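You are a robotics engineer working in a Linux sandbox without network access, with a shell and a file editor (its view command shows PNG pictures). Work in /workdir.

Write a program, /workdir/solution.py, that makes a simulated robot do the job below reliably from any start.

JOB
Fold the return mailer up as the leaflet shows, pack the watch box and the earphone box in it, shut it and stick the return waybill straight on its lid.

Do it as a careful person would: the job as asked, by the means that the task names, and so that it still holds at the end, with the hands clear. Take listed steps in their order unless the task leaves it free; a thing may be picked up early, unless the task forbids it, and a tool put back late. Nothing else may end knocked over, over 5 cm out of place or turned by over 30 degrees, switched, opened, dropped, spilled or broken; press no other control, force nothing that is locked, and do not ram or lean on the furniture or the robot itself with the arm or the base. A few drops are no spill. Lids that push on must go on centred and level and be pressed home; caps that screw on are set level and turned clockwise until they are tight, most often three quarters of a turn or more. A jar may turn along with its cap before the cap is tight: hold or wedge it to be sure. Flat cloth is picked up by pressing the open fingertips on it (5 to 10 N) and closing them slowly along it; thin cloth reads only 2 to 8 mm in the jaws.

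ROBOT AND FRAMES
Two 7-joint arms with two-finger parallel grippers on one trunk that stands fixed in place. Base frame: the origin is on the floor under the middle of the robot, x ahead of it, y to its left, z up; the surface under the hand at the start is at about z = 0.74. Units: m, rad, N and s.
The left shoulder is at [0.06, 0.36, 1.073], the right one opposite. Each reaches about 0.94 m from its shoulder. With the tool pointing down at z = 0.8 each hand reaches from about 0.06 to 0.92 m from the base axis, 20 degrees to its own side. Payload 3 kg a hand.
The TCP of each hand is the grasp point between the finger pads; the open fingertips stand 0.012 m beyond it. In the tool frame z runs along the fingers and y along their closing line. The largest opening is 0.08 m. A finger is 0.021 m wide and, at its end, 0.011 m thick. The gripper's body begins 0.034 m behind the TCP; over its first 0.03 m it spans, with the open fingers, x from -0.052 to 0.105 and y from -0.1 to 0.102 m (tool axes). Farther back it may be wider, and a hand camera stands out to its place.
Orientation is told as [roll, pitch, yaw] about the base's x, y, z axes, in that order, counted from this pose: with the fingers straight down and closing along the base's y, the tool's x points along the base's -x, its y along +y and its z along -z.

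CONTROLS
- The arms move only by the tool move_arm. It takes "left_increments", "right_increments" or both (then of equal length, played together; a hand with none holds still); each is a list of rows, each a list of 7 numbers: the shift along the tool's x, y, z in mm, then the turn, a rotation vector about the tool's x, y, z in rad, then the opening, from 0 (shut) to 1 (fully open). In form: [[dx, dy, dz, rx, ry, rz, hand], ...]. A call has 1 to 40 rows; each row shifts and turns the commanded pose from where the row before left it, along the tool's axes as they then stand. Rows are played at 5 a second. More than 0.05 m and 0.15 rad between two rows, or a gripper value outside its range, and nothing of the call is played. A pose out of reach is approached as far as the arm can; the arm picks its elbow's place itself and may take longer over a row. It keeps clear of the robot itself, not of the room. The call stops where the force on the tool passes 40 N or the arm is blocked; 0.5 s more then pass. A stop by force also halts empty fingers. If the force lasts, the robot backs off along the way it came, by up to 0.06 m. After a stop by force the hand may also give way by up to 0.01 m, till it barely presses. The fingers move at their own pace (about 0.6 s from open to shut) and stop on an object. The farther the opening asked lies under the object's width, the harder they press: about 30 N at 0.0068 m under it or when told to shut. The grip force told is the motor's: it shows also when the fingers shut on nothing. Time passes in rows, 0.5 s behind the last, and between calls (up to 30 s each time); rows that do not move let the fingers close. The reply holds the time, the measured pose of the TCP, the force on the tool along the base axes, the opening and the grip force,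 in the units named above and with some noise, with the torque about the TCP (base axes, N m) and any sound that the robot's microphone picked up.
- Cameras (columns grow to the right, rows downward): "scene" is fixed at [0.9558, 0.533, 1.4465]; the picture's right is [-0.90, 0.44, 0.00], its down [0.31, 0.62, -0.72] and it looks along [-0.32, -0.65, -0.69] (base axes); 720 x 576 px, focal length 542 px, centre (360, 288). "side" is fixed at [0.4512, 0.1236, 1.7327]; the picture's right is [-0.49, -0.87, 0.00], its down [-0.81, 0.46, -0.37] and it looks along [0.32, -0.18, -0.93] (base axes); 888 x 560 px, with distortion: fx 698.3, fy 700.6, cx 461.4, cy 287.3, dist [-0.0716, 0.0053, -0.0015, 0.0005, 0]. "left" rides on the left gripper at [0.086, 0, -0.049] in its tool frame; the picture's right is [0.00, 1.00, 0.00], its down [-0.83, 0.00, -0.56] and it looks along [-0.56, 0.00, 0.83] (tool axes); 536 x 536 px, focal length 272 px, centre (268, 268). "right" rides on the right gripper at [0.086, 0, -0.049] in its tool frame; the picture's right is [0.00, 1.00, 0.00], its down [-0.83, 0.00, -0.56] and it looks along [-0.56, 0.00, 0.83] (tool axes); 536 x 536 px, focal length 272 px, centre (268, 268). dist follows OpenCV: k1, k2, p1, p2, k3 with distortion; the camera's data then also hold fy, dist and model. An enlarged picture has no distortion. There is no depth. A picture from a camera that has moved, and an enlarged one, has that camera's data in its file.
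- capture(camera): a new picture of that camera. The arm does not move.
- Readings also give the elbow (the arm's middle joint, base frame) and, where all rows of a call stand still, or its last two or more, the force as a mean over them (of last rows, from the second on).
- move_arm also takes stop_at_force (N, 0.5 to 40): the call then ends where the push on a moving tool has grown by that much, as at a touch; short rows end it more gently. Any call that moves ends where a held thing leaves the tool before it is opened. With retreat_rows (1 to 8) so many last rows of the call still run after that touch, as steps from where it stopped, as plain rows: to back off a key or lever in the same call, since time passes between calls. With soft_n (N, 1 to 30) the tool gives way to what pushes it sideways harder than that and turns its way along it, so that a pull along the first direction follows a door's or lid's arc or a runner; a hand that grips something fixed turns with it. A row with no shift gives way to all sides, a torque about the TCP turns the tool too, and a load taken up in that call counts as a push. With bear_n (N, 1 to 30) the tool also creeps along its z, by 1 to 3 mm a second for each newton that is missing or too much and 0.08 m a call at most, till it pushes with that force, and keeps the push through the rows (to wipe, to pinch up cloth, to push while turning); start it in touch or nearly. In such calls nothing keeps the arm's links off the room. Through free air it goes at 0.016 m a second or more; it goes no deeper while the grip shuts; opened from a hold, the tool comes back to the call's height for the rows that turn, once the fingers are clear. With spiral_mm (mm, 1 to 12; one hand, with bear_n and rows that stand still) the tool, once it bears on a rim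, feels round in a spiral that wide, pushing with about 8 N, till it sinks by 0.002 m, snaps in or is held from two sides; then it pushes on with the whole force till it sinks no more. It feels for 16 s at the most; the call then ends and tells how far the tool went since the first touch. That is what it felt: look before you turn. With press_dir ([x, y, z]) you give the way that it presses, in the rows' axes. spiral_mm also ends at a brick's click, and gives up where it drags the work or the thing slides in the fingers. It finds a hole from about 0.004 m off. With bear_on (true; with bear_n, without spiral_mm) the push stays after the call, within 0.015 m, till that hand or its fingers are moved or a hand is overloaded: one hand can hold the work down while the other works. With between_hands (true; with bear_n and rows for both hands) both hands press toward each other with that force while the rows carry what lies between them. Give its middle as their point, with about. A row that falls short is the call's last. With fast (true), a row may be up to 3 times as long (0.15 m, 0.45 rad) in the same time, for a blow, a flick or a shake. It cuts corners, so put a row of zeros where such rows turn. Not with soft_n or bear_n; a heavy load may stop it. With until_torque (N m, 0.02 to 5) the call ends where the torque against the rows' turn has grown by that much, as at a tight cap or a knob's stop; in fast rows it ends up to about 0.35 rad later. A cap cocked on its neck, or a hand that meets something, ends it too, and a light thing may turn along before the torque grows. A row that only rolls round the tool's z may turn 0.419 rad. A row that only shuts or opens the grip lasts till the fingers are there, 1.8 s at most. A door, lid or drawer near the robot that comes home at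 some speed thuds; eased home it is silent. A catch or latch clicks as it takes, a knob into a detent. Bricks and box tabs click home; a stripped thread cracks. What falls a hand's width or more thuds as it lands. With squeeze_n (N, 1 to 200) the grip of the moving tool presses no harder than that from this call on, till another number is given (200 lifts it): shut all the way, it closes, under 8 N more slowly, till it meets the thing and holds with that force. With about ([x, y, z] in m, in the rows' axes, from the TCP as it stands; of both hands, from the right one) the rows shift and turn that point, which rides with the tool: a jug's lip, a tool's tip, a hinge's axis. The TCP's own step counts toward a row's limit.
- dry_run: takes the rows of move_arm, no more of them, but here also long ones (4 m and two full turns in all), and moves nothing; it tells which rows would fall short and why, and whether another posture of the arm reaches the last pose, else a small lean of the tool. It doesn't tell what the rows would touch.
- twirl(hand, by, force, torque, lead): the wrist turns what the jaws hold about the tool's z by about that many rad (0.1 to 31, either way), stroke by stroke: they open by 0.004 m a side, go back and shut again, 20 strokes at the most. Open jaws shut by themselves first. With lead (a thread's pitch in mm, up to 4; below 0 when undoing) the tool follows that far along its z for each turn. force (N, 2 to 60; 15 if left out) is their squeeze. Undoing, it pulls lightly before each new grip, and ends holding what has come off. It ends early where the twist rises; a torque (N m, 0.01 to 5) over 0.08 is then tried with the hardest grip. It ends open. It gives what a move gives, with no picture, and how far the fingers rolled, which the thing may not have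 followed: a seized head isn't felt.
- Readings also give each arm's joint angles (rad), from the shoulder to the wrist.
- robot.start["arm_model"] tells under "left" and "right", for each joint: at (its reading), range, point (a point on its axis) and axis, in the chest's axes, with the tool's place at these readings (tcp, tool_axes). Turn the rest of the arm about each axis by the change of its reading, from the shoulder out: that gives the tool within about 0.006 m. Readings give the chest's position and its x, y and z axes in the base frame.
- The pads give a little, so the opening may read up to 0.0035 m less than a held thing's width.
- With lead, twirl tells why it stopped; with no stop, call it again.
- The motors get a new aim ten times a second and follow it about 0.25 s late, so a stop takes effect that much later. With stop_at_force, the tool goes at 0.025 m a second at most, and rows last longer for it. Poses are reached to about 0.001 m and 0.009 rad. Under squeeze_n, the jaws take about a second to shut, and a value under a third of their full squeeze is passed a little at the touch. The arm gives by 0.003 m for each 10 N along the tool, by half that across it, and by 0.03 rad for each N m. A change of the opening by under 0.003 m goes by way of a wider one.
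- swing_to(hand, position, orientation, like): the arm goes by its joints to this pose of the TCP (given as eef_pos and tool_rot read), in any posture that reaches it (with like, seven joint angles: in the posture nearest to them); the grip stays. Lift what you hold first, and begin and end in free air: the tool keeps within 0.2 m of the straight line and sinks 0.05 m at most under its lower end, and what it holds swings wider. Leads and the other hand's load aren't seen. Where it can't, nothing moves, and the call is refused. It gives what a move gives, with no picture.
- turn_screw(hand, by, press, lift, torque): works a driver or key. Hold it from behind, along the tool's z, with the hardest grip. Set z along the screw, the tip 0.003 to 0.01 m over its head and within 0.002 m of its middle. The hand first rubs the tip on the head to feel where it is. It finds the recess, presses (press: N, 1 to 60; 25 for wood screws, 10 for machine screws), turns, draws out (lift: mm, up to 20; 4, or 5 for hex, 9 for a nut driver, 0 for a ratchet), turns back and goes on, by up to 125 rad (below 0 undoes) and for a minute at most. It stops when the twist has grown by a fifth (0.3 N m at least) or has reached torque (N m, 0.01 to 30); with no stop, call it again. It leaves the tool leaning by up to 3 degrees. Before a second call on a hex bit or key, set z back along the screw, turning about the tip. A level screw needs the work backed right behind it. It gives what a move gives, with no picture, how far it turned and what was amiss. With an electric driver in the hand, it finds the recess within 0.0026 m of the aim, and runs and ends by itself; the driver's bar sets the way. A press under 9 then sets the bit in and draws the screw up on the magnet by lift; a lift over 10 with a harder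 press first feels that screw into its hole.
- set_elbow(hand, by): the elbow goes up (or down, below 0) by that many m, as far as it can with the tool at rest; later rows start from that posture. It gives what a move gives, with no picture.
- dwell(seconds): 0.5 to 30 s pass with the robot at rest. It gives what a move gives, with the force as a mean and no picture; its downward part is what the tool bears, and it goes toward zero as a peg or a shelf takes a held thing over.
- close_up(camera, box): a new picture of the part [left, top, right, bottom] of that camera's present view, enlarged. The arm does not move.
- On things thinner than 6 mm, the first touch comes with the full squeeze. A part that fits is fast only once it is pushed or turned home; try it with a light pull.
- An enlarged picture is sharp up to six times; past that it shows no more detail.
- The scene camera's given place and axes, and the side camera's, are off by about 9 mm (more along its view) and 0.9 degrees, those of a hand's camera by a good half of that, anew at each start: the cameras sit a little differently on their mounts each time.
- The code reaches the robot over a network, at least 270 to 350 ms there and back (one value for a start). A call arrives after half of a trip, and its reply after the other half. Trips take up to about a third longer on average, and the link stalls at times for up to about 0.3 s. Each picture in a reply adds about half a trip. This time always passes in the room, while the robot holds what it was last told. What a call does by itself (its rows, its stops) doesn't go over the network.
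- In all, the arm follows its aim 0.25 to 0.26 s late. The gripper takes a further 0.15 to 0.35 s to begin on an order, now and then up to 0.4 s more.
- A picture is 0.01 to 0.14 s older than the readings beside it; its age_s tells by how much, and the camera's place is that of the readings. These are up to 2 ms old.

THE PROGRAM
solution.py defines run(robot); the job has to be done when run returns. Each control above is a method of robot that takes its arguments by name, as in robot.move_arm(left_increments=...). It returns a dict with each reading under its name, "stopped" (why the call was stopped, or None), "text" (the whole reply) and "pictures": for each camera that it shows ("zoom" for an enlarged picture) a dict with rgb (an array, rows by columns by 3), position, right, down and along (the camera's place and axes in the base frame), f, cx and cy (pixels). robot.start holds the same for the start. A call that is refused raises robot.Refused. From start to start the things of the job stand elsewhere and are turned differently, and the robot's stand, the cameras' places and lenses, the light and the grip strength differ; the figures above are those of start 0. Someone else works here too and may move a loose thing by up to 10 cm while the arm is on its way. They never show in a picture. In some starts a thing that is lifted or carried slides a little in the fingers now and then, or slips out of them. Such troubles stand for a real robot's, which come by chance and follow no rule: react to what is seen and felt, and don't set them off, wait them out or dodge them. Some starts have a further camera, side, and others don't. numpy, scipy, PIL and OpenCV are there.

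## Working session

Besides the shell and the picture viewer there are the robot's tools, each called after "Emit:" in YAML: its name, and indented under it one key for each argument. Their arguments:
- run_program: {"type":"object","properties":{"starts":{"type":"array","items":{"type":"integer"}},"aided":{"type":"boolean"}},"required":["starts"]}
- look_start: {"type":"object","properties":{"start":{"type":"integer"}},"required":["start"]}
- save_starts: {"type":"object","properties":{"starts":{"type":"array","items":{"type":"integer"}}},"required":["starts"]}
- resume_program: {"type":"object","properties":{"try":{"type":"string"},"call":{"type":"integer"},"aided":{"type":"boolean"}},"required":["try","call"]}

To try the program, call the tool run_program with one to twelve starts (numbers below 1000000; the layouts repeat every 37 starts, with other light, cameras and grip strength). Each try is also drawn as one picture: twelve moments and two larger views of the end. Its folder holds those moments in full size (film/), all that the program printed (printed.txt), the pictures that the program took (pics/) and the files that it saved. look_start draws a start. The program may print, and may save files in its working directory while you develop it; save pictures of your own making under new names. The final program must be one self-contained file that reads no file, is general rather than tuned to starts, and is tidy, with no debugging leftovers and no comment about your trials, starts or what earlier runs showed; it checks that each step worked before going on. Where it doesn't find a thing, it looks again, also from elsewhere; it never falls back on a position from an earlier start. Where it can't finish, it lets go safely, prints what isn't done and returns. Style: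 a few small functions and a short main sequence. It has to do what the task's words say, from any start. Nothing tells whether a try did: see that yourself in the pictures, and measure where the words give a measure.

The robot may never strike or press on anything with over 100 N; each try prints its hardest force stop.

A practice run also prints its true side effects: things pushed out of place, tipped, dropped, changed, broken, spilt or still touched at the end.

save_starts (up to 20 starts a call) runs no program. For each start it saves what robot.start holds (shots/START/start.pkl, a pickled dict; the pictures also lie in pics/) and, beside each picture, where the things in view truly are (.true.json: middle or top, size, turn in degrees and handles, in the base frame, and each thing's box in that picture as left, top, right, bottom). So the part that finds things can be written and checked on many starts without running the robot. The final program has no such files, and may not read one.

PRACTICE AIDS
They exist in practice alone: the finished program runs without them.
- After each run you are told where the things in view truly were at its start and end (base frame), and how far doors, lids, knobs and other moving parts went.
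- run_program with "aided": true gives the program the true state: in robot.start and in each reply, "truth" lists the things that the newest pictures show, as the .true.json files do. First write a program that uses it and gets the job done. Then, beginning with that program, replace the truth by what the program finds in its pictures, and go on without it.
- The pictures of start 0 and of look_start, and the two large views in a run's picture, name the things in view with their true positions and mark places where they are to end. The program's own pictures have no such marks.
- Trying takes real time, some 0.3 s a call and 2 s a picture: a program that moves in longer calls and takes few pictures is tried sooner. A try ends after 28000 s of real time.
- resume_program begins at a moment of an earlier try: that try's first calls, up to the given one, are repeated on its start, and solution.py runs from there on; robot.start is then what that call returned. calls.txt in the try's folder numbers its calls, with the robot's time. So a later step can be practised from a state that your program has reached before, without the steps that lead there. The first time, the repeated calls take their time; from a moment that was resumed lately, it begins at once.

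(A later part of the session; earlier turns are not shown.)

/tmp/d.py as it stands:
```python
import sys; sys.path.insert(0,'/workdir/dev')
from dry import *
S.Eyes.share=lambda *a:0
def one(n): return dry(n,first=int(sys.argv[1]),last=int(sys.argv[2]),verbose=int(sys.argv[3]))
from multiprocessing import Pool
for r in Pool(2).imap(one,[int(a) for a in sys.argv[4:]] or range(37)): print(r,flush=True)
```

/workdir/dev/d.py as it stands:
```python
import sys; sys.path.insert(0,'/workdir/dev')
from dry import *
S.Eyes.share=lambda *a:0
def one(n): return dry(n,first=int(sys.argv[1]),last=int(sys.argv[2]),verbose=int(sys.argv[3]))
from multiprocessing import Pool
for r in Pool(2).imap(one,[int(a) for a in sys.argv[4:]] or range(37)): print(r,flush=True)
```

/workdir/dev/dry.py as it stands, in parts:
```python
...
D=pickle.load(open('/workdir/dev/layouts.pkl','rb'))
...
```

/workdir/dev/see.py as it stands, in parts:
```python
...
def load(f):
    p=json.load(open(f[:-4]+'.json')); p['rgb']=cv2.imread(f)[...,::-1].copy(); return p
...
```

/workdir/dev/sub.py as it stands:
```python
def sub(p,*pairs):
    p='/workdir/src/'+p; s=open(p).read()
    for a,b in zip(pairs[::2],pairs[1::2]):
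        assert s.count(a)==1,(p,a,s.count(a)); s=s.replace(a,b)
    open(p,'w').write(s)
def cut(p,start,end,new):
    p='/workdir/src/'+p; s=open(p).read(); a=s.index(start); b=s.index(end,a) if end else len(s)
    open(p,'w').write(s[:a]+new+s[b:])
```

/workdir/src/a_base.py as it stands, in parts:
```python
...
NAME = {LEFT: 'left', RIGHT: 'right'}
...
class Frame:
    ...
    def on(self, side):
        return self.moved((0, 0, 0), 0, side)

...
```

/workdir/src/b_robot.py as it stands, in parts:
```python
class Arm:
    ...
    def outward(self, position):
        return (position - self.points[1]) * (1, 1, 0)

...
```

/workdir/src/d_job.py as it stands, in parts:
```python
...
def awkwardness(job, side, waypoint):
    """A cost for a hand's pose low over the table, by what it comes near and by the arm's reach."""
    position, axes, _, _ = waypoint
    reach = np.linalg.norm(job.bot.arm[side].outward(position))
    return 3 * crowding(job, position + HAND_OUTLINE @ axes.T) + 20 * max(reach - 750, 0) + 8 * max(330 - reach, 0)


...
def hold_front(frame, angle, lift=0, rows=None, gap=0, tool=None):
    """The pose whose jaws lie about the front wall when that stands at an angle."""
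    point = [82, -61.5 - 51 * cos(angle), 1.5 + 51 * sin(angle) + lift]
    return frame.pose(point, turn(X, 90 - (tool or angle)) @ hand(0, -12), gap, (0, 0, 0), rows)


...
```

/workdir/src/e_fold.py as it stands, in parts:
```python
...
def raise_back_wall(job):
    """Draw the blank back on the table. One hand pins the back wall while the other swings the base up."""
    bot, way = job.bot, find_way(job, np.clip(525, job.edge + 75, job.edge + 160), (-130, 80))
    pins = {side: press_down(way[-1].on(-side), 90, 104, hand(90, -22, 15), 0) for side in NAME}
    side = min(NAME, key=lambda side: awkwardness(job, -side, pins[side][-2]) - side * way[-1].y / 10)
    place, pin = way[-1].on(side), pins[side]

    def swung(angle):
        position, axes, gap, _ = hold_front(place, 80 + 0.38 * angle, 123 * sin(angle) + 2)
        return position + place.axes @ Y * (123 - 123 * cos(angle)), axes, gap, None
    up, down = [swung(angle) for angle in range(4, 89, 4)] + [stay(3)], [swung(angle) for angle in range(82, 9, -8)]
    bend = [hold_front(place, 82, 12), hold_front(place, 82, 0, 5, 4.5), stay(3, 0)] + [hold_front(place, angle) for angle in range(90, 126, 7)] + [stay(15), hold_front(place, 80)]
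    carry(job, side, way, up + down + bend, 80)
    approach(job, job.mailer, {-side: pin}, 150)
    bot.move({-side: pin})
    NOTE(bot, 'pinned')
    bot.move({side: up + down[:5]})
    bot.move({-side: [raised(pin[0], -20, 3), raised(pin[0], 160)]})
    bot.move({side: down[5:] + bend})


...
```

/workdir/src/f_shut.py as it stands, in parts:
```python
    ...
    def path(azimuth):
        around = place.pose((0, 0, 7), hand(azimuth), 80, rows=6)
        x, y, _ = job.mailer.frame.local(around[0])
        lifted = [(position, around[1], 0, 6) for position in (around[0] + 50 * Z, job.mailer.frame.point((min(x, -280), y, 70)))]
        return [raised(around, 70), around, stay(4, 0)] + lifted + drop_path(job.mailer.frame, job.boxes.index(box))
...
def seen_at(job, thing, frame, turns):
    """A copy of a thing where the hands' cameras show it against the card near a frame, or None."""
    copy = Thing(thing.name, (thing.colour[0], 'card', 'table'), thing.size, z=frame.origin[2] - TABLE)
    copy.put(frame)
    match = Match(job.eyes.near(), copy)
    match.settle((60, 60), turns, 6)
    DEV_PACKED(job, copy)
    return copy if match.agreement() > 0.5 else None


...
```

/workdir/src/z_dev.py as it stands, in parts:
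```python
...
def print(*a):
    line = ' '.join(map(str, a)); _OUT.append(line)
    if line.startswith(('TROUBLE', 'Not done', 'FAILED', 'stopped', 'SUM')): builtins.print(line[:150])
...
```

View /tmp/m.png

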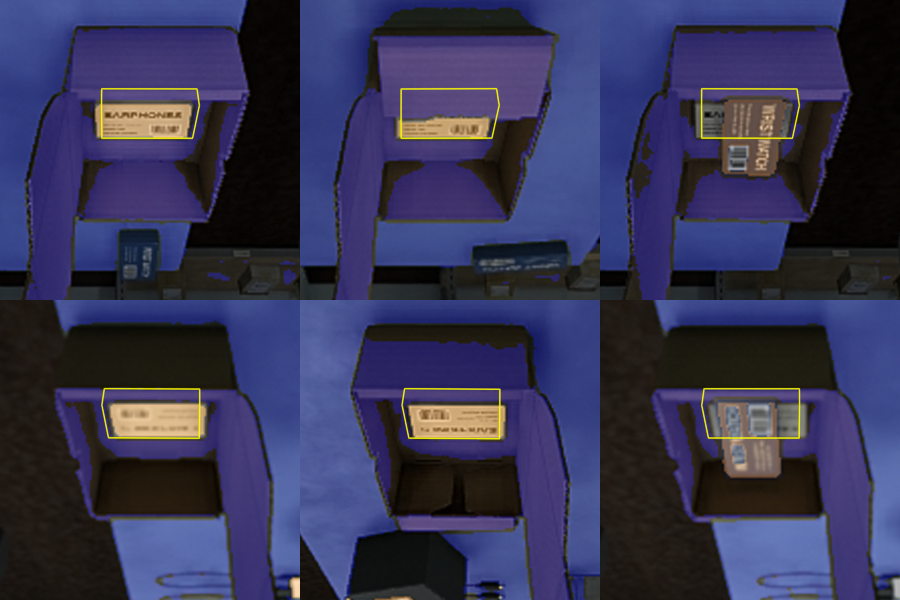

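```bash
cd /workdir; sed -i "s/return copy if match.agreement() > 0.5 else None/return copy if match.agreement() > 0.3 else None/" src/f_shut.py; ./mk cheat=1 troubles=5; python3 dev/d.py 0 2 2 20 | cut -c1-250 | tail -22; python3 -c "
import pickle;D=pickle.load(open('dev/layouts.pkl','rb'))
for n in (20,2,5):print(D[n])"
```

```text
  swing right raise_front_wall:898>bring_to_edge:892>slide_blank:879>approach:721><genexpr>:309>call:207 [-0.3, 0.4, 0.9, 2.6, -0.8, 0.3, 0.8]
  swing right raise_front_wall:898>bring_to_edge:892>slide_blank:879>approach:721><genexpr>:309>call:207 [-0.5, 0.6, 1.0, 2.6, -1.1, 0.5, 1.0]
34s raise_front_wall:898>bring_to_edge:892>slide_blank:880>call:207 room (0.45, 'r4') clear 184 ['cam', 'plug'] fast 0.12 [-0.5, 0.9, 0.8, 2.1, -1.0, 0.6, 1.4] [-0.3, 0.7, 0.8, 2.5, -1.2, 0.4, 1.1]
40s raise_front_wall:898>bring_to_edge:892>slide_blank:881>call:207 room (0.25, 'r4') clear 184 ['cam', 'plug'] fast 0.31 [-0.8, 0.5, 1.1, 2.4, -0.8, 0.6, 1.5] [-1.0, 0.4, 1.5, 2.8, -0.8, 0.5, 0.7]
  swing left raise_front_wall:898>bring_to_edge:888>find_way:773>find:712>park:702><genexpr>:309>call:207 [-0.6, 0.4, 0.9, 2.4, -0.5, 0.5, 1.3]
  swing left raise_front_wall:898>bring_to_edge:888>find_way:773>find:712>park:702><genexpr>:309>call:207 [-0.3, 0.3, 0.6, 2.4, -0.3, 0.4, 1.1]
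  swing right raise_front_wall:898>bring_to_edge:888>find_way:773>find:712>park:702><genexpr>:309>call:207 [-1.0, 0.7, 1.5, 2.7, -1.1, 0.7, 0.9]
  swing right raise_front_wall:898>bring_to_edge:888>find_way:773>find:712>park:702><genexpr>:309>call:207 [-1.0, 1.0, 1.5, 2.7, -1.3, 0.9, 1.0]
55s raise_front_wall:898>bring_to_edge:888>find_way:773>find:712>park:702>call:207 room (0.3, 'r2') clear 153 ['linkB', 'plug'] fast 0.19 [-0.4, -0.2, 0.3, 2.4, 0.3, 0.9, -1.9] [-1.4, 1.4, 1.8, 2.3, -1.2, 1.5, -0.6]
  swing right raise_front_wall:898>bring_to_edge:888>find_way:773>find:712>park:702><genexpr>:309>call:207 [-1.5, 1.1, 1.8, 2.4, -0.9, 1.2, -0.7]
  swing right raise_front_wall:898>bring_to_edge:888>find_way:773>find:712>park:706>call:207 [0.3, -0.2, -0.1, 2.4, 0.3, 0.9, -1.6]
65s raise_front_wall:911>approach:721>call:207 room (0.26, 'r4') clear 95 ['body', 'body'] fast 0.21 [-0.1, 0.6, 0.6, 2.2, -0.1, 1.0, 0.6] [0.4, 0.2, 0.7, 2.7, -1.5, 0.5, -0.7]
69s raise_front_wall:912>call:207 room (0.38, 'r4') clear 88 ['cam', 'cam'] fast 0.14 [-0.1, 0.7, 0.6, 2.2, -0.2, 0.9, 0.6] [0.4, 0.6, 0.5, 2.5, -1.9, 0.7, -0.5]
76s raise_front_wall:913>call:207 room (0.38, 'r4') clear 33 ['cam', 'body'] fast 0.13 [-0.1, 0.7, 0.6, 2.2, -0.2, 0.9, 0.6] [0.4, 0.2, 0.7, 2.7, -1.5, 0.5, -0.7]
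78s raise_front_wall:914>call:207 room (0.84, 'l4') clear 97 ['cam', 'cam'] fast 0.08 [-0.2, 0.4, 0.7, 2.2, -0.0, 1.1, 0.5] [0.4, 0.2, 0.7, 2.7, -1.5, 0.5, -0.7]
83s check:1308>find:712>park:702>call:207 room (0.25, 'r4') clear 87 ['linkB', 'neck'] fast 0.36 [-0.4, -0.2, 0.3, 2.4, 0.3, 0.9, -1.9] [0.3, -0.2, -0.1, 2.4, 0.2, 0.9, -1.6]
  swing left raise_back_wall:929>carry:826>hold:815>approach:721><genexpr>:309>call:207 [-0.7, -0.2, 0.6, 2.4, 0.4, 1.0, -1.9]
88s raise_back_wall:929>carry:826>hold:815>approach:721>call:207 room (0.0, 'l4') clear 297 ['linkB', 'linkC'] fast 0.38 [-0.5, -0.8, 1.9, 2.9, 2.4, 0.3, -2.4] [0.3, -0.2, -0.1, 2.4, 0.2, 0.9, -1.6]
90s raise_back_wall:929>carry:826>hold:815>approach:721>leap:337>call:207 room (0.08, 'l6') clear 243 ['wristB', 'linkC'] fast 0.79 [1.0, -0.4, 0.1, 2.7, 2.5, -0.5, -3.1] [0.3, -0.2, -0.1, 2.4, 0.2, 0.9, -1.6]
  swing left raise_back_wall:929>carry:826>hold:815>approach:721>leap:338>call:207 [0.6, -1.0, 0.6, 3.0, 0.5, 0.5, -1.0]
20 E335 92s [0.0, 33.13] ('raise_back_wall:929>carry:826>hold:815>approach:721>call:207', (0.0, 'l4'))  (425,50) (495,50)
     creasing the back wall: the arms cannot make this move raise_back_wall:929>carry:826>hold:815>approach:721>leap:340 [147.7, -35.43, 261.59]
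{'es': [np.float64(320.5), np.float64(519.5), np.float64(535.5), np.float64(330.5)], 'label': (408.0, -291.0, -75.0), 'mailer': (484.0, 57.0, -98.0), 'watch': (465.0, 345.0, 0.0), 'ear': (648.0, 263.0, -157.0)}
{'es': [np.float64(288.5), np.float64(496.5), np.float64(557.5), np.float64(281.5)], 'label': (398.0, -351.0, -68.0), 'mailer': (473.0, 23.0, -97.0), 'watch': (385.0, 329.0, 9.0), 'ear': (608.0, 309.0, -155.0)}
{'es': [np.float64(278.5), np.float64(513.5), np.float64(455.5), np.float64(283.5)], 'label': (412.0, -412.0, -96.0), 'mailer': (462.0, -39.0, -56.0), 'watch': (392.0, 245.0, 0.0), 'ear': (608.0, 276.0, -66.0)}
```

```bash
cd /workdir; cat > /tmp/e3.py <<'E'
import sys; sys.path.insert(0,'/workdir/dev')
from sub import *
sub('e_fold.py',"""    side = min(NAME, key=lambda side: awkwardness(job, -side, pins[side][-2]) - side * way[-1].y / 10)
""","""    cramped = {side: max(420 - np.linalg.norm(bot.arm[side].outward(hold_front(way[0].on(side), 89)[0])), 0) for side in NAME}
    side = min(NAME, key=lambda side: awkwardness(job, -side, pins[side][-2]) + 5 * cramped[side] - side * way[-1].y / 10)
""")
E
python3 /tmp/e3.py; ./mk cheat=1 troubles=5; time python3 dev/d.py 0 2 0 | cut -c1-200 | grep -v '\[0.[123].*\]   ('
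```

```text
     raising the front wall: watch box -2 finger [635. 121. 766.   9.]
2 E285 158s [0.0, 33.13] ('raise_back_wall:930>carry:826>hold:815>approach:721>call:207', (0.0, 'l4'))  (375,0) (445,0)
5 E285 145s [0.09, 33.13]   (375,-40) (445,-40)
     raising the front wall: feeder 5 body
14 E335 144s [0.07, 33.13]   (425,-100) (495,-70)[50, 11, -18]
     creasing the back wall: earphone box -2 cam [700. 118. 767.  22.]
     creasing the back wall: earphone box -5 corner [610. 246. 757.   5.]
34 E285 159s [0.07, 33.13]   (375,-30) (445,-30)
     raising the front wall: watch box 0 finger [553.  92. 757.   8.]
real	3m44.671s
user	5m39.262s
sys	1m24.283s
```

Emit:
run_program:
  starts: [17,2,9,14,0,5,20,26,35,7,23,11]
  aided: true

```text
start 17: the program ran to its end; ended at 1459 s after 576 calls; force stops 2, the hardest at 40 N; side effects: none; picture: runs/067_start17/film.png
truly, at the start (base frame, m): return mailer middle [0.496, -0.049, 0.741], turned -85.0 degrees; watch box middle [0.57, 0.255, 0.749], turned -16.0 degrees; return mailer inside top [0.5, -0.049, 0.743], turned -85.0 degrees; earphone box middle [0.752, 0.164, 0.749], turned -120.0 degrees; return waybill middle [0.515, -0.358, 0.815], turned -88.0 degrees; return mailer left back ear middle [0.576, 0.086, 0.741], turned to 0.0 degrees (shut 90.0, open 0.0); return mailer left lid wing middle [0.67, 0.083, 0.741], turned to 0.0 degrees (shut 90.0, open 0.0); return mailer left inner wall middle [0.477, 0.154, 0.741], turned to 0.0 degrees (shut 90.0, open 0.0); return mailer left wall top middle [0.48, 0.12, 0.741], turned to 0.0 degrees (shut 90.0, open 0.0); return mailer left outer wall middle [0.484, 0.086, 0.741], turned to 0.0 degrees (shut 90.0, open 0.0);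 label feeder middle [0.547, -0.357, 0.777], turned -88.0 degrees; return mailer right inner wall middle [0.514, -0.252, 0.741], turned to 0.0 degrees (shut 90.0, open 0.0); return mailer right wall top middle [0.511, -0.218, 0.741], turned to 0.0 degrees (shut 90.0, open 0.0); return mailer lid middle [0.68, -0.032, 0.741], turned to -0.0 degrees (shut 90.0, open 0.0); return mailer right outer wall middle [0.508, -0.183, 0.741], turned to 0.0 degrees (shut 90.0, open 0.0); return mailer back wall middle [0.589, -0.04, 0.741], turned to -0.0 degrees (shut 90.0, open 0.0)
truly, at the end (base frame, m): return mailer middle [0.498, -0.075, 0.741], turned -89.0 degrees; return waybill middle [0.5, -0.076, 0.804], turned -90.0 degrees; label feeder middle [0.546, -0.357, 0.777], turned -88.0 degrees; barrel plug middle [0.584, -0.51, 0.746], turned -90.0 degrees; return mailer right wall top middle [0.501, -0.175, 0.805], turned to 81.5 degrees (shut 90.0, open 0.0); return mailer left wall top middle [0.496, 0.025, 0.805], turned to 76.4 degrees (shut 90.0, open 0.0); lock lead middle [0.468, -0.534, 0.743]; barrel plug middle [0.584, -0.557, 0.746], turned -90.0 degrees; return mailer right outer wall middle [0.501, -0.178, 0.773], turned to 89.6 degrees (shut 90.0, open 0.0); return mailer left outer wall middle [0.496, 0.029, 0.773], turned to 89.7 degrees (shut 90.0, open 0.0); return mailer right inner wall middle [0.5, -0.171, 0.774], turned to 97.7 degrees (shut 90.0, open 0.0); return mailer left inner wall middle [0.496, 0.022, 0.775], turned to 102.7 degrees (shut 90.0, open 0.0); return mailer right front ear middle [0.463, -0.176, 0.774], turned to 89.5 degrees (shut 90.0, open 0.0); return mailer left front ear middle [0.459, 0.024, 0.774], turned to 89.5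 degrees (shut 90.0, open 0.0); barrel plug middle [0.584, -0.606, 0.746], turned -90.0 degrees; lock lead middle [0.468, -0.63, 0.743]
truly, parts that move: return mailer left back ear turns from 90 (shut) to 0 (open) degrees: 0 at the start, -18.7 to 90 on the way, 89.5 at the end; return mailer left lid wing turns from 90 (shut) to 0 (open) degrees: 0 at the start, -0.7 to 172 on the way, 102.7 at the end; return mailer left inner wall turns from 90 (shut) to 0 (open) degrees: 0 at the start, 0 to 122.9 on the way, 102.7 at the end; return mailer left wall top turns from 90 (shut) to 0 (open) degrees: 0 at the start, -0.4 to 79.8 on the way, 76.4 at the end; return mailer left outer wall turns from 90 (shut) to 0 (open) degrees: 0 at the start, -1.9 to 90.5 on the way, 89.7 at the end; return mailer right inner wall turns from 90 (shut) to 0 (open) degrees: 0 at the start, 0 to 102.9 on the way, 97.7 at the end; return mailer right wall top turns from 90 (shut) to 0 (open) degrees: 0 at the start, 0 to 93.3 on the way, 81.5 at the end; return mailer lid turns from 90 (shut) to 0 (open) degrees: -0 at the start, -2.8 to 91.3 on the way, 91.3 at the end
TROUBLE 555s #215 stopped in row 17 (left hand): the force on the tool passed its limit at 40 N (the readings are from after the stop); the commanded 
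TROUBLE 646s #253 stopped in row 16 (left hand): the force on the tool passed its limit at 40 N (the readings are from after the stop); the commanded

start 2: the program ran to its end; ended at 83 s after 33 calls; force stops 0; side effects: none; picture: runs/067_start2/film.png
truly, at the start (base frame, m): return mailer middle [0.473, 0.023, 0.741], turned -97.0 degrees; watch box middle [0.385, 0.329, 0.749], turned 9.0 degrees; return mailer inside top [0.477, 0.023, 0.743], turned -97.0 degrees; earphone box middle [0.608, 0.309, 0.749], turned -155.0 degrees; return waybill middle [0.398, -0.351, 0.815], turned -68.0 degrees; return mailer left inner wall middle [0.497, 0.226, 0.741], turned to 0.0 degrees (shut 90.0, open 0.0); return mailer left wall top middle [0.493, 0.192, 0.741], turned to 0.0 degrees (shut 90.0, open 0.0); return mailer left outer wall middle [0.489, 0.157, 0.741], turned to 0.0 degrees (shut 90.0, open 0.0); return mailer left back ear middle [0.579, 0.139, 0.741], turned to 0.0 degrees (shut 90.0, open 0.0); return mailer right lid wing middle [0.643, -0.114, 0.741], turned to 0.0 degrees (shut 90.0, open 0.0); return mailer left front ear middle [0.397, 0.16, 0.741], turned to -0.0 degrees (shut 90.0, open 0.0); return mailer right back ear middle [0.549, -0.114, 0.741], turned to 0.0 degrees (shut 90.0, open 0.0); return mailer lid middle [0.656, 0.001, 0.741], turned to -0.0 degrees (shut 90.0, open 0.0); return mailer back wall middle [0.565, 0.012, 0.741], turned to -0.0 degrees (shut 90.0, open 0.0); return mailer left lid wing middle [0.671, 0.116, 0.741], turned to 0.0 degrees (shut 90.0, open 0.0); return mailer tuck flap middle [0.743, -0.009, 0.741], turned to -0.0 degrees (shut 90.0, open 0.0)
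truly, at the end (base frame, m): return mailer middle [0.387, -0.001, 0.742], turned -87.0 degrees; watch box middle [0.385, 0.329, 0.749], turned 9.0 degrees; return mailer inside top [0.391, -0.001, 0.743], turned -87.0 degrees; earphone box middle [0.608, 0.309, 0.749], turned -155.0 degrees; return waybill middle [0.398, -0.351, 0.815], turned -68.0 degrees; return mailer right front ear middle [0.302, -0.133, 0.742], turned to 0.0 degrees (shut 90.0, open 0.0); return mailer right outer wall middle [0.394, -0.136, 0.742], turned to 0.0 degrees (shut 90.0, open 0.0); return mailer right wall top middle [0.396, -0.171, 0.742], turned to -0.0 degrees (shut 90.0, open 0.0); return mailer front wall middle [0.294, -0.006, 0.742], turned to -0.0 degrees (shut 90.0, open 0.0); return mailer right inner wall middle [0.397, -0.205, 0.742], turned to -0.0 degrees (shut 90.0, open 0.0); return mailer right back ear middle [0.485, -0.124, 0.742], turned to 0.0 degrees (shut 90.0, open 0.0); label feeder middle [0.427, -0.339, 0.777], turned -68.0 degrees; return mailer back wall middle [0.48, 0.003, 0.742], turned to 0.0 degrees (shut 90.0, open 0.0); return mailer left front ear middle [0.289, 0.121, 0.742], turned to 0.0 degrees (shut 90.0, open 0.0); return mailer left outer wall middle [0.38, 0.133, 0.742], turned to -0.0 degrees (shut 90.0, open 0.0); return mailer right lid wing middle [0.578, -0.107, 0.742], turned to 0.0 degrees (shut 90.0, open 0.0)
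truly, parts that move: return mailer left inner wall turns from 90 (shut) to 0 (open) degrees: 0 at the start, 0 to 0 on the way, -0 at the end; return mailer left wall top turns from 90 (shut) to 0 (open) degrees: 0 at the start, 0 to 0.1 on the way, 0.1 at the end; return mailer left outer wall turns from 90 (shut) to 0 (open) degrees: 0 at the start, 0 to 0 on the way, -0 at the end; return mailer left back ear turns from 90 (shut) to 0 (open) degrees: 0 at the start, 0 to 0 on the way, 0 at the end; return mailer right lid wing turns from 90 (shut) to 0 (open) degrees: 0 at the start, 0 to 0 on the way, 0 at the end; return mailer left front ear turns from 90 (shut) to 0 (open) degrees: -0 at the start, -0 to -0 on the way, 0 at the end; return mailer right back ear turns from 90 (shut) to 0 (open) degrees: 0 at the start, 0 to 0 on the way, 0 at the end; return mailer lid turns from 90 (shut) to 0 (open) degrees: -0 at the start, -0 to -0 on the way, -0 at the end
TROUBLE 70s #25 stopped in row 29 (right hand): the arm was blocked (arm near the robot's body); the commanded pose is now the measured one ['raise_fr
TROUBLE 81s #30 the arms cannot make this move ['raise_front_wall:898', 'bring_to_edge:888', 'find_way:773', 'find:712', 'park:702', 'go:357', 'leap:3
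TROUBLE 81s #31 the arms cannot make this move ['raise_front_wall:898', 'bring_to_edge:888', 'find_way:773', 'find:712', 'park:702', 'go:357', 'leap:3
TROUBLE 81s #32 the arms cannot make this move ['raise_front_wall:898', 'bring_to_edge:888', 'find_way:773', 'find:712', 'park:702', 'go:357', 'leap:3
Not done: raising the front wall, creasing the back wall, raising the back wall, folding the left ears, raising the left wall, locking the left wall,

start 9: the program ran to its end; ended at 1380 s after 523 calls; force stops 0; side effects: none; picture: runs/067_start9/film.png
truly, at the start (base frame, m): return mailer middle [0.57, -0.094, 0.741], turned -114.0 degrees; watch box middle [0.533, 0.163, 0.749], turned 2.0 degrees; return mailer inside top [0.573, -0.096, 0.743], turned -114.0 degrees; earphone box middle [0.805, 0.052, 0.749], turned 159.0 degrees; return waybill middle [0.674, -0.464, 0.815], turned -53.0 degrees; return mailer right inner wall middle [0.486, -0.28, 0.741], turned to 0.0 degrees (shut 90.0, open 0.0); return mailer right wall top middle [0.5, -0.249, 0.741], turned to 0.0 degrees (shut 90.0, open 0.0); return mailer right outer wall middle [0.514, -0.217, 0.741], turned to 0.0 degrees (shut 90.0, open 0.0); return mailer right front ear middle [0.434, -0.172, 0.741], turned to -0.0 degrees (shut 90.0, open 0.0); return mailer right back ear middle [0.601, -0.248, 0.741], turned to 0.0 degrees (shut 90.0, open 0.0); return mailer left inner wall middle [0.654, 0.092, 0.741], turned to 0.0 degrees (shut 90.0, open 0.0); label feeder middle [0.699, -0.445, 0.777], turned -53.0 degrees; return mailer left wall top middle [0.64, 0.061, 0.741], turned to 0.0 degrees (shut 90.0, open 0.0); return mailer right lid wing middle [0.691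, -0.276, 0.741], turned to 0.0 degrees (shut 90.0, open 0.0); return mailer left outer wall middle [0.626, 0.029, 0.741], turned to 0.0 degrees (shut 90.0, open 0.0); return mailer left front ear middle [0.539, 0.06, 0.741], turned to -0.0 degrees (shut 90.0, open 0.0)
truly, at the end (base frame, m): return waybill middle [0.486, -0.114, 0.804], turned -87.0 degrees; label feeder middle [0.699, -0.445, 0.777], turned -53.0 degrees; return mailer right wall top middle [0.493, -0.214, 0.805], turned to 81.1 degrees (shut 90.0, open 0.0); return mailer left wall top middle [0.483, -0.014, 0.805], turned to 77.1 degrees (shut 90.0, open 0.0); return mailer right outer wall middle [0.493, -0.218, 0.773], turned to 89.6 degrees (shut 90.0, open 0.0); return mailer left outer wall middle [0.482, -0.011, 0.773], turned to 89.7 degrees (shut 90.0, open 0.0); return mailer right inner wall middle [0.493, -0.21, 0.775], turned to 98.2 degrees (shut 90.0, open 0.0); return mailer left inner wall middle [0.483, -0.018, 0.775], turned to 102.1 degrees (shut 90.0, open 0.0); lock lead middle [0.569, -0.634, 0.743]; return mailer lid middle [0.488, -0.114, 0.802], turned to 91.4 degrees (shut 90.0, open 0.0); return mailer back wall middle [0.549, -0.111, 0.773], turned to 90.8 degrees (shut 90.0, open 0.0); lock lead middle [0.569, -0.73, 0.743]; return mailer front wall middle [0.423, -0.118, 0.773], turned to 83.9 degrees (shut 90.0, open 0.0); barrel plug middle [0.684, -0.753, 0.746], turned -90.0 degrees
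truly, parts that move: return mailer right inner wall turns from 90 (shut) to 0 (open) degrees: 0 at the start, 0 to 105.9 on the way, 98.2 at the end; return mailer right wall top turns from 90 (shut) to 0 (open) degrees: 0 at the start, 0 to 92.4 on the way, 81.1 at the end; return mailer right outer wall turns from 90 (shut) to 0 (open) degrees: 0 at the start, 0 to 90.1 on the way, 89.6 at the end; return mailer right front ear turns from 90 (shut) to 0 (open) degrees: -0 at the start, -0 to 89.7 on the way, 89.5 at the end; return mailer right back ear turns from 90 (shut) to 0 (open) degrees: 0 at the start, -18 to 89.7 on the way, 89.6 at the end; return mailer left inner wall turns from 90 (shut) to 0 (open) degrees: 0 at the start, 0 to 121 on the way, 102.1 at the end; return mailer left wall top turns from 90 (shut) to 0 (open) degrees: 0 at the start, -0.4 to 79.9 on the way, 77.1 at the end; return mailer right lid wing turns from 90 (shut) to 0 (open) degrees: 0 at the start, -1.4 to 172 on the way, 91.7 at the end

start 14: the program ran to its end; ended at 1409 s after 558 calls; force stops 1, the hardest at 40 N; side effects: none; picture: runs/067_start14/film.png
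truly, at the start (base frame, m): return mailer middle [0.467, -0.16, 0.741], turned -78.0 degrees; watch box middle [0.51, 0.178, 0.749], turned 9.0 degrees; return mailer inside top [0.471, -0.159, 0.743], turned -78.0 degrees; earphone box middle [0.661, 0.112, 0.749], turned -177.0 degrees; return waybill middle [0.6, -0.396, 0.815], turned -108.0 degrees; label feeder middle [0.631, -0.406, 0.777], turned -108.0 degrees; return mailer right inner wall middle [0.51, -0.36, 0.741], turned to 0.0 degrees (shut 90.0, open 0.0); return mailer right wall top middle [0.503, -0.326, 0.741], turned to 0.0 degrees (shut 90.0, open 0.0); return mailer left inner wall middle [0.423, 0.039, 0.741], turned to 0.0 degrees (shut 90.0, open 0.0); return mailer right outer wall middle [0.496, -0.292, 0.741], turned to 0.0 degrees (shut 90.0, open 0.0); return mailer left wall top middle [0.43, 0.006, 0.741], turned to 0.0 degrees (shut 90.0, open 0.0); return mailer left back ear middle [0.529, -0.016, 0.741], turned to 0.0 degrees (shut 90.0, open 0.0); return mailer right back ear middle [0.584, -0.265, 0.741], turned to 0.0 degrees (shut 90.0, open 0.0); return mailer left outer wall middle [0.438, -0.028, 0.741], turned to 0.0 degrees (shut 90.0, open 0.0); return mailer right front ear middle [0.404, -0.304, 0.741], turned to -0.0 degrees (shut 90.0, open 0.0); return mailer left lid wing middle [0.623, -0.008, 0.741], turned to 0.0 degrees (shut 90.0, open 0.0)
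truly, at the end (base frame, m): return mailer middle [0.502, -0.105, 0.741], turned -89.0 degrees; return waybill middle [0.504, -0.108, 0.804], turned -89.0 degrees; label feeder middle [0.631, -0.406, 0.777], turned -108.0 degrees; return mailer left wall top middle [0.499, -0.005, 0.805], turned to 77.1 degrees (shut 90.0, open 0.0); return mailer right wall top middle [0.504, -0.205, 0.805], turned to 83.1 degrees (shut 90.0, open 0.0); return mailer left outer wall middle [0.499, -0.002, 0.773], turned to 89.7 degrees (shut 90.0, open 0.0); return mailer right outer wall middle [0.504, -0.209, 0.773], turned to 89.6 degrees (shut 90.0, open 0.0); return mailer left inner wall middle [0.499, -0.009, 0.775], turned to 102.0 degrees (shut 90.0, open 0.0); barrel plug middle [0.584, -0.61, 0.746], turned -90.0 degrees; return mailer right lid wing middle [0.505, -0.197, 0.779], turned to 89.1 degrees (shut 90.0, open 0.0); return mailer right inner wall middle [0.504, -0.202, 0.774], turned to 96.2 degrees (shut 90.0, open 0.0); return mailer right front ear middle [0.467, -0.206, 0.774], turned to 89.7 degrees (shut 90.0, open 0.0); return mailer left front ear middle [0.462, -0.006, 0.774], turned to 89.5 degrees (shut 90.0, open 0.0); lock lead middle [0.469, -0.634, 0.743]; barrel plug middle [0.584, -0.657, 0.746], turned -90.0 degrees; return mailer lid middle [0.503, -0.105, 0.802], turned to 91.6 degrees (shut 90.0, open 0.0)
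truly, parts that move: return mailer right inner wall turns from 90 (shut) to 0 (open) degrees: 0 at the start, 0 to 110.5 on the way, 96.2 at the end; return mailer right wall top turns from 90 (shut) to 0 (open) degrees: 0 at the start, 0 to 91.9 on the way, 83.1 at the end; return mailer left inner wall turns from 90 (shut) to 0 (open) degrees: 0 at the start, 0 to 121.1 on the way, 102 at the end; return mailer right outer wall turns from 90 (shut) to 0 (open) degrees: 0 at the start, 0 to 90.3 on the way, 89.6 at the end; return mailer left wall top turns from 90 (shut) to 0 (open) degrees: 0 at the start, -0.4 to 79.7 on the way, 77.1 at the end; return mailer left back ear turns from 90 (shut) to 0 (open) degrees: 0 at the start, -19.1 to 90.1 on the way, 89.5 at the end; return mailer right back ear turns from 90 (shut) to 0 (open) degrees: 0 at the start, -19.1 to 89.9 on the way, 89.6 at the end; return mailer left outer wall turns from 90 (shut) to 0 (open) degrees: 0 at the start, -2 to 90.4 on the way, 89.7 at the end
TROUBLE 514s #202 stopped in row 18 (left hand): the force on the tool passed its limit at 40 N (the readings are from after the stop); the commanded

start 0: the program ran to its end; ended at 837 s after 281 calls; force stops 0; side effects: none; picture: runs/067_start0/film.png
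truly, at the start (base frame, m): return mailer middle [0.68, -0.09, 0.741], turned 127.0 degrees; watch box middle [0.6, 0.166, 0.749], turned 156.0 degrees; return mailer inside top [0.677, -0.092, 0.743], turned 127.0 degrees; earphone box middle [0.859, 0.243, 0.749], turned -158.0 degrees; return waybill middle [0.744, -0.408, 0.815], turned -79.0 degrees; return mailer left lid wing middle [0.599, -0.293, 0.741], turned to 0.0 degrees (shut 90.0, open 0.0); return mailer right inner wall middle [0.558, 0.075, 0.741], turned to 0.0 degrees (shut 90.0, open 0.0); return mailer tuck flap middle [0.461, -0.252, 0.741], turned to -0.0 degrees (shut 90.0, open 0.0); return mailer lid middle [0.532, -0.199, 0.741], turned to -0.0 degrees (shut 90.0, open 0.0); return mailer right wall top middle [0.579, 0.047, 0.741], turned to 0.0 degrees (shut 90.0, open 0.0); return mailer left back ear middle [0.682, -0.246, 0.741], turned to 0.0 degrees (shut 90.0, open 0.0); return mailer back wall middle [0.605, -0.145, 0.741], turned to -0.0 degrees (shut 90.0, open 0.0); return mailer right outer wall middle [0.599, 0.019, 0.741], turned to 0.0 degrees (shut 90.0, open 0.0); label feeder middle [0.776, -0.402, 0.777], turned -79.0 degrees; return mailer right front ear middle [0.678, 0.067, 0.741], turned to -0.0 degrees (shut 90.0, open 0.0); return mailer right back ear middle [0.53, -0.042, 0.741], turned to 0.0 degrees (shut 90.0, open 0.0)
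truly, at the end (base frame, m): return mailer middle [0.552, -0.019, 0.741], turned -91.0 degrees; watch box middle [0.598, 0.185, 0.749], turned 168.0 degrees; return mailer inside top [0.556, -0.019, 0.743], turned -91.0 degrees; earphone box middle [0.859, 0.243, 0.749], turned -158.0 degrees; return waybill middle [0.744, -0.408, 0.815], turned -79.0 degrees; return mailer right lid wing middle [0.627, -0.135, 0.865], turned to -1.1 degrees (shut 90.0, open 0.0); return mailer left lid wing middle [0.629, 0.096, 0.865], turned to 0.1 degrees (shut 90.0, open 0.0); return mailer right inner wall middle [0.55, -0.21, 0.782], turned to -1.4 degrees (shut 90.0, open 0.0); return mailer right wall top middle [0.551, -0.186, 0.758], turned to 34.4 degrees (shut 90.0, open 0.0); label feeder middle [0.776, -0.402, 0.777], turned -79.0 degrees; return mailer left wall top middle [0.553, 0.081, 0.805], turned to 78.0 degrees (shut 90.0, open 0.0); return mailer right back ear middle [0.589, -0.124, 0.775], turned to 79.1 degrees (shut 90.0, open 0.0); return mailer right outer wall middle [0.551, -0.153, 0.748], turned to 12.4 degrees (shut 90.0, open 0.0); return mailer left back ear middle [0.591, 0.081, 0.775], turned to 89.7 degrees (shut 90.0, open 0.0); return mailer left outer wall middle [0.553, 0.085, 0.773], turned to 89.7 degrees (shut 90.0, open 0.0); return mailer tuck flap middle [0.638, -0.02, 0.951], turned to 0.6 degrees (shut 90.0, open 0.0)
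truly, parts that move: return mailer left lid wing turns from 90 (shut) to 0 (open) degrees: 0 at the start, 0 to 0.4 on the way, 0.1 at the end; return mailer right inner wall turns from 90 (shut) to 0 (open) degrees: 0 at the start, -1.6 to 13.1 on the way, -1.4 at the end; return mailer tuck flap turns from 90 (shut) to 0 (open) degrees: -0 at the start, -0 to 0.9 on the way, 0.6 at the end; return mailer lid turns from 90 (shut) to 0 (open) degrees: -0 at the start, -0.6 to 1.5 on the way, -0.3 at the end; return mailer right wall top turns from 90 (shut) to 0 (open) degrees: 0 at the start, -0.1 to 56.5 on the way, 34.4 at the end; return mailer left back ear turns from 90 (shut) to 0 (open) degrees: 0 at the start, -18.7 to 90.1 on the way, 89.7 at the end; return mailer back wall turns from 90 (shut) to 0 (open) degrees: -0 at the start, -0 to 144.4 on the way, 83.6 at the end; return mailer right outer wall turns from 90 (shut) to 0 (open) degrees: 0 at the start, -2.1 to 25.6 on the way, 12.4 at the end
Not done: raising the right wall, locking the right wall, packing the earphone box, packing the watch box, folding the tuck flap, folding the right wi

start 5: the program ran to its end; ended at 1432 s after 562 calls; force stops 0; side effects: none; picture: runs/067_start5/film.png
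truly, at the start (base frame, m): return mailer middle [0.462, -0.039, 0.741], turned -56.0 degrees; watch box middle [0.392, 0.245, 0.749], turned 0.0 degrees; return mailer inside top [0.465, -0.037, 0.743], turned -56.0 degrees; earphone box middle [0.608, 0.276, 0.749], turned -66.0 degrees; return waybill middle [0.412, -0.412, 0.815], turned -96.0 degrees; return mailer left lid wing middle [0.551, 0.161, 0.741], turned to 0.0 degrees (shut 90.0, open 0.0); return mailer left back ear middle [0.466, 0.118, 0.741], turned to 0.0 degrees (shut 90.0, open 0.0); return mailer tuck flap middle [0.687, 0.113, 0.741], turned to -0.0 degrees (shut 90.0, open 0.0); return mailer lid middle [0.615, 0.064, 0.741], turned to -0.0 degrees (shut 90.0, open 0.0); return mailer right wall top middle [0.557, -0.18, 0.741], turned to 0.0 degrees (shut 90.0, open 0.0); return mailer right inner wall middle [0.576, -0.208, 0.741], turned to 0.0 degrees (shut 90.0, open 0.0); return mailer right outer wall middle [0.537, -0.151, 0.741], turned to 0.0 degrees (shut 90.0, open 0.0); return mailer right front ear middle [0.457, -0.196, 0.741], turned to -0.0 degrees (shut 90.0, open 0.0); return mailer left inner wall middle [0.348, 0.13, 0.741], turned to 0.0 degrees (shut 90.0, open 0.0); return mailer left wall top middle [0.367, 0.102, 0.741], turned to 0.0 degrees (shut 90.0, open 0.0); return mailer left outer wall middle [0.386, 0.073, 0.741], turned to 0.0 degrees (shut 90.0, open 0.0)
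truly, at the end (base frame, m): return mailer middle [0.495, -0.076, 0.741], turned -89.0 degrees; return waybill middle [0.498, -0.077, 0.804], turned -89.0 degrees; label feeder middle [0.444, -0.415, 0.777], turned -96.0 degrees; barrel plug middle [0.534, -0.51, 0.746], turned -90.0 degrees; return mailer right wall top middle [0.498, -0.176, 0.805], turned to 80.4 degrees (shut 90.0, open 0.0); return mailer left wall top middle [0.492, 0.025, 0.805], turned to 76.6 degrees (shut 90.0, open 0.0); barrel plug middle [0.534, -0.557, 0.746], turned -90.0 degrees; lock lead middle [0.418, -0.534, 0.743]; return mailer right outer wall middle [0.498, -0.179, 0.773], turned to 89.6 degrees (shut 90.0, open 0.0); return mailer left outer wall middle [0.492, 0.028, 0.773], turned to 89.7 degrees (shut 90.0, open 0.0); return mailer right lid wing middle [0.498, -0.168, 0.779], turned to 89.6 degrees (shut 90.0, open 0.0); return mailer right inner wall middle [0.497, -0.172, 0.775], turned to 98.9 degrees (shut 90.0, open 0.0); return mailer left inner wall middle [0.493, 0.021, 0.775], turned to 102.6 degrees (shut 90.0, open 0.0); return mailer right front ear middle [0.46, -0.176, 0.775], turned to 89.8 degrees (shut 90.0, open 0.0); return mailer left front ear middle [0.455, 0.024, 0.775], turned to 89.5 degrees (shut 90.0, open 0.0); barrel plug middle [0.534, -0.606, 0.746], turned -90.0 degrees
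truly, parts that move: return mailer left lid wing turns from 90 (shut) to 0 (open) degrees: 0 at the start, 0 to 172 on the way, 102.7 at the end; return mailer left back ear turns from 90 (shut) to 0 (open) degrees: 0 at the start, -17.9 to 90 on the way, 89.6 at the end; return mailer tuck flap turns from 90 (shut) to 0 (open) degrees: -0 at the start, -0 to 110.6 on the way, 88.2 at the end; return mailer lid turns from 90 (shut) to 0 (open) degrees: -0 at the start, -3.5 to 91.2 on the way, 91.2 at the end; return mailer right wall top turns from 90 (shut) to 0 (open) degrees: 0 at the start, -0.1 to 91.6 on the way, 80.4 at the end; return mailer right inner wall turns from 90 (shut) to 0 (open) degrees: 0 at the start, 0 to 110.6 on the way, 98.9 at the end; return mailer right outer wall turns from 90 (shut) to 0 (open) degrees: 0 at the start, -0.1 to 90.2 on the way, 89.6 at the end; return mailer right front ear turns from 90 (shut) to 0 (open) degrees: -0 at the start, -1.2 to 89.8 on the way, 89.8 at the end

start 20: the program ran to its end; ended at 794 s after 320 calls; force stops 3, the hardest at 42 N; side effects: none; picture: runs/067_start20/film.png
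truly, at the start (base frame, m): return mailer middle [0.484, 0.057, 0.741], turned -98.0 degrees; watch box middle [0.465, 0.345, 0.749], turned 0.0 degrees; return mailer inside top [0.488, 0.056, 0.743], turned -98.0 degrees; earphone box middle [0.648, 0.263, 0.749], turned -157.0 degrees; return waybill middle [0.408, -0.291, 0.815], turned -75.0 degrees; label feeder middle [0.439, -0.283, 0.777], turned -75.0 degrees; return mailer right inner wall middle [0.457, -0.145, 0.741], turned to 0.0 degrees (shut 90.0, open 0.0); return mailer right wall top middle [0.462, -0.111, 0.741], turned to 0.0 degrees (shut 90.0, open 0.0); return mailer left inner wall middle [0.511, 0.259, 0.741], turned to 0.0 degrees (shut 90.0, open 0.0); return mailer right back ear middle [0.558, -0.081, 0.741], turned to 0.0 degrees (shut 90.0, open 0.0); return mailer right outer wall middle [0.466, -0.077, 0.741], turned to 0.0 degrees (shut 90.0, open 0.0); return mailer left wall top middle [0.506, 0.225, 0.741], turned to 0.0 degrees (shut 90.0, open 0.0); return mailer right lid wing middle [0.653, -0.082, 0.741], turned to 0.0 degrees (shut 90.0, open 0.0); return mailer left outer wall middle [0.502, 0.191, 0.741], turned to 0.0 degrees (shut 90.0, open 0.0); return mailer right front ear middle [0.376, -0.057, 0.741], turned to -0.0 degrees (shut 90.0, open 0.0); return mailer left back ear middle [0.592, 0.171, 0.741], turned to 0.0 degrees (shut 90.0, open 0.0)
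truly, at the end (base frame, m): return mailer middle [0.53, 0.045, 0.741], turned -89.0 degrees; watch box middle [0.465, 0.345, 0.749], turned 0.0 degrees; return mailer inside top [0.534, 0.045, 0.743], turned -89.0 degrees; earphone box middle [0.649, 0.264, 0.749], turned -157.0 degrees; return waybill middle [0.408, -0.291, 0.815], turned -75.0 degrees; return mailer left lid wing middle [0.615, 0.162, 0.863], turned to -1.0 degrees (shut 90.0, open 0.0); return mailer right lid wing middle [0.62, -0.069, 0.863], turned to 0.0 degrees (shut 90.0, open 0.0); label feeder middle [0.439, -0.283, 0.777], turned -75.0 degrees; return mailer left wall top middle [0.527, 0.188, 0.794], turned to 29.1 degrees (shut 90.0, open 0.0); return mailer left inner wall middle [0.528, 0.161, 0.812], turned to 72.4 degrees (shut 90.0, open 0.0); return mailer right inner wall middle [0.535, -0.159, 0.742], turned to 0.0 degrees (shut 90.0, open 0.0); barrel plug middle [0.584, -0.41, 0.746], turned -90.0 degrees; return mailer right wall top middle [0.534, -0.125, 0.742], turned to 0.0 degrees (shut 90.0, open 0.0); return mailer right back ear middle [0.604, -0.081, 0.77], turned to -6.1 degrees (shut 90.0, open 0.0); return mailer left outer wall middle [0.527, 0.168, 0.766], turned to 51.5 degrees (shut 90.0, open 0.0); return mailer left back ear middle [0.569, 0.15, 0.777], turned to 80.9 degrees (shut 90.0, open 0.0)
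truly, parts that move: return mailer right inner wall turns from 90 (shut) to 0 (open) degrees: 0 at the start, 0 to 0.1 on the way, 0 at the end; return mailer right wall top turns from 90 (shut) to 0 (open) degrees: 0 at the start, 0 to 0.1 on the way, 0 at the end; return mailer left inner wall turns from 90 (shut) to 0 (open) degrees: 0 at the start, 0 to 121.8 on the way, 72.4 at the end; return mailer right back ear turns from 90 (shut) to 0 (open) degrees: 0 at the start, -19.2 to 0.1 on the way, -6.1 at the end; return mailer right outer wall turns from 90 (shut) to 0 (open) degrees: 0 at the start, 0 to 0.8 on the way, 0.2 at the end; return mailer left wall top turns from 90 (shut) to 0 (open) degrees: 0 at the start, -0.3 to 75 on the way, 29.1 at the end; return mailer right lid wing turns from 90 (shut) to 0 (open) degrees: 0 at the start, 0 to 0.1 on the way, 0 at the end; return mailer left outer wall turns from 90 (shut) to 0 (open) degrees: 0 at the start, -0.7 to 90.4 on the way, 51.5 at the end
TROUBLE 502s #192 stopped in row 15 (left hand): the force on the tool passed its limit at 42 N (the readings are from after the stop); the commanded 
TROUBLE 595s #233 stopped in row 13 (left hand): the force on the tool passed its limit at 42 N (the readings are from after the stop); the commanded 
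TROUBLE 680s #273 stopped in row 24 (left hand): the arm was blocked (arm near the other arm); the commanded pose is now the measured one ['roll_side_
TROUBLE 768s #312 stopped in row 15 (left hand): the force on the tool passed its limit at 42 N (the readings are from after the stop); the commanded 
Not done: locking the left wall, folding the right ears, raising the right wall, locking the right wall, packing the earphone box, packing the watch b

start 26: the program ran to its end; ended at 1262 s after 476 calls; force stops 0; side effects: none; picture: runs/067_start26/film.png
truly, at the start (base frame, m): return mailer middle [0.5, -0.155, 0.741], turned -108.0 degrees; watch box middle [0.72, 0.077, 0.749], turned 139.0 degrees; return mailer inside top [0.504, -0.156, 0.743], turned -108.0 degrees; earphone box middle [0.466, 0.127, 0.749], turned 113.0 degrees; return waybill middle [0.548, -0.521, 0.815], turned -77.0 degrees; return mailer left inner wall middle [0.564, 0.039, 0.741], turned to 0.0 degrees (shut 90.0, open 0.0); return mailer right wall top middle [0.447, -0.316, 0.741], turned to 0.0 degrees (shut 90.0, open 0.0); return mailer right outer wall middle [0.458, -0.283, 0.741], turned to 0.0 degrees (shut 90.0, open 0.0); return mailer right inner wall middle [0.436, -0.349, 0.741], turned to 0.0 degrees (shut 90.0, open 0.0); return mailer left wall top middle [0.553, 0.006, 0.741], turned to 0.0 degrees (shut 90.0, open 0.0); return mailer left back ear middle [0.627, -0.063, 0.741], turned to 0.0 degrees (shut 90.0, open 0.0); return mailer right front ear middle [0.373, -0.247, 0.741], turned to -0.0 degrees (shut 90.0, open 0.0); return mailer left outer wall middle [0.542, -0.027, 0.741], turned to 0.0 degrees (shut 90.0, open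 0.0); return mailer right back ear middle [0.547, -0.305, 0.741], turned to 0.0 degrees (shut 90.0, open 0.0); return mailer left lid wing middle [0.712, -0.103, 0.741], turned to 0.0 degrees (shut 90.0, open 0.0); return mailer front wall middle [0.412, -0.126, 0.741], turned to 0.0 degrees (shut 90.0, open 0.0)
truly, at the end (base frame, m): return mailer middle [0.503, -0.126, 0.741], turned -90.0 degrees; return waybill middle [0.506, -0.125, 0.804], turned -91.0 degrees; label feeder middle [0.579, -0.514, 0.777], turned -77.0 degrees; return mailer right wall top middle [0.502, -0.226, 0.805], turned to 80.8 degrees (shut 90.0, open 0.0); return mailer left wall top middle [0.503, -0.026, 0.805], turned to 77.5 degrees (shut 90.0, open 0.0); return mailer right outer wall middle [0.502, -0.229, 0.773], turned to 89.6 degrees (shut 90.0, open 0.0); return mailer left outer wall middle [0.503, -0.022, 0.773], turned to 89.7 degrees (shut 90.0, open 0.0); return mailer right inner wall middle [0.502, -0.222, 0.775], turned to 98.5 degrees (shut 90.0, open 0.0); return mailer left inner wall middle [0.503, -0.029, 0.775], turned to 101.7 degrees (shut 90.0, open 0.0); lock lead middle [0.519, -0.634, 0.743]; return mailer right front ear middle [0.465, -0.226, 0.775], turned to 89.8 degrees (shut 90.0, open 0.0); return mailer left front ear middle [0.465, -0.026, 0.775], turned to 89.5 degrees (shut 90.0, open 0.0); return mailer lid middle [0.503, -0.126, 0.802], turned to 91.2 degrees (shut 90.0, open 0.0); lock lead middle [0.519, -0.73, 0.743]; return mailer back wall middle [0.563, -0.126, 0.773], turned to 91.0 degrees (shut 90.0, open 0.0); return mailer tuck flap middle [0.444, -0.126, 0.772], turned to 88.3 degrees (shut 90.0, open 0.0)
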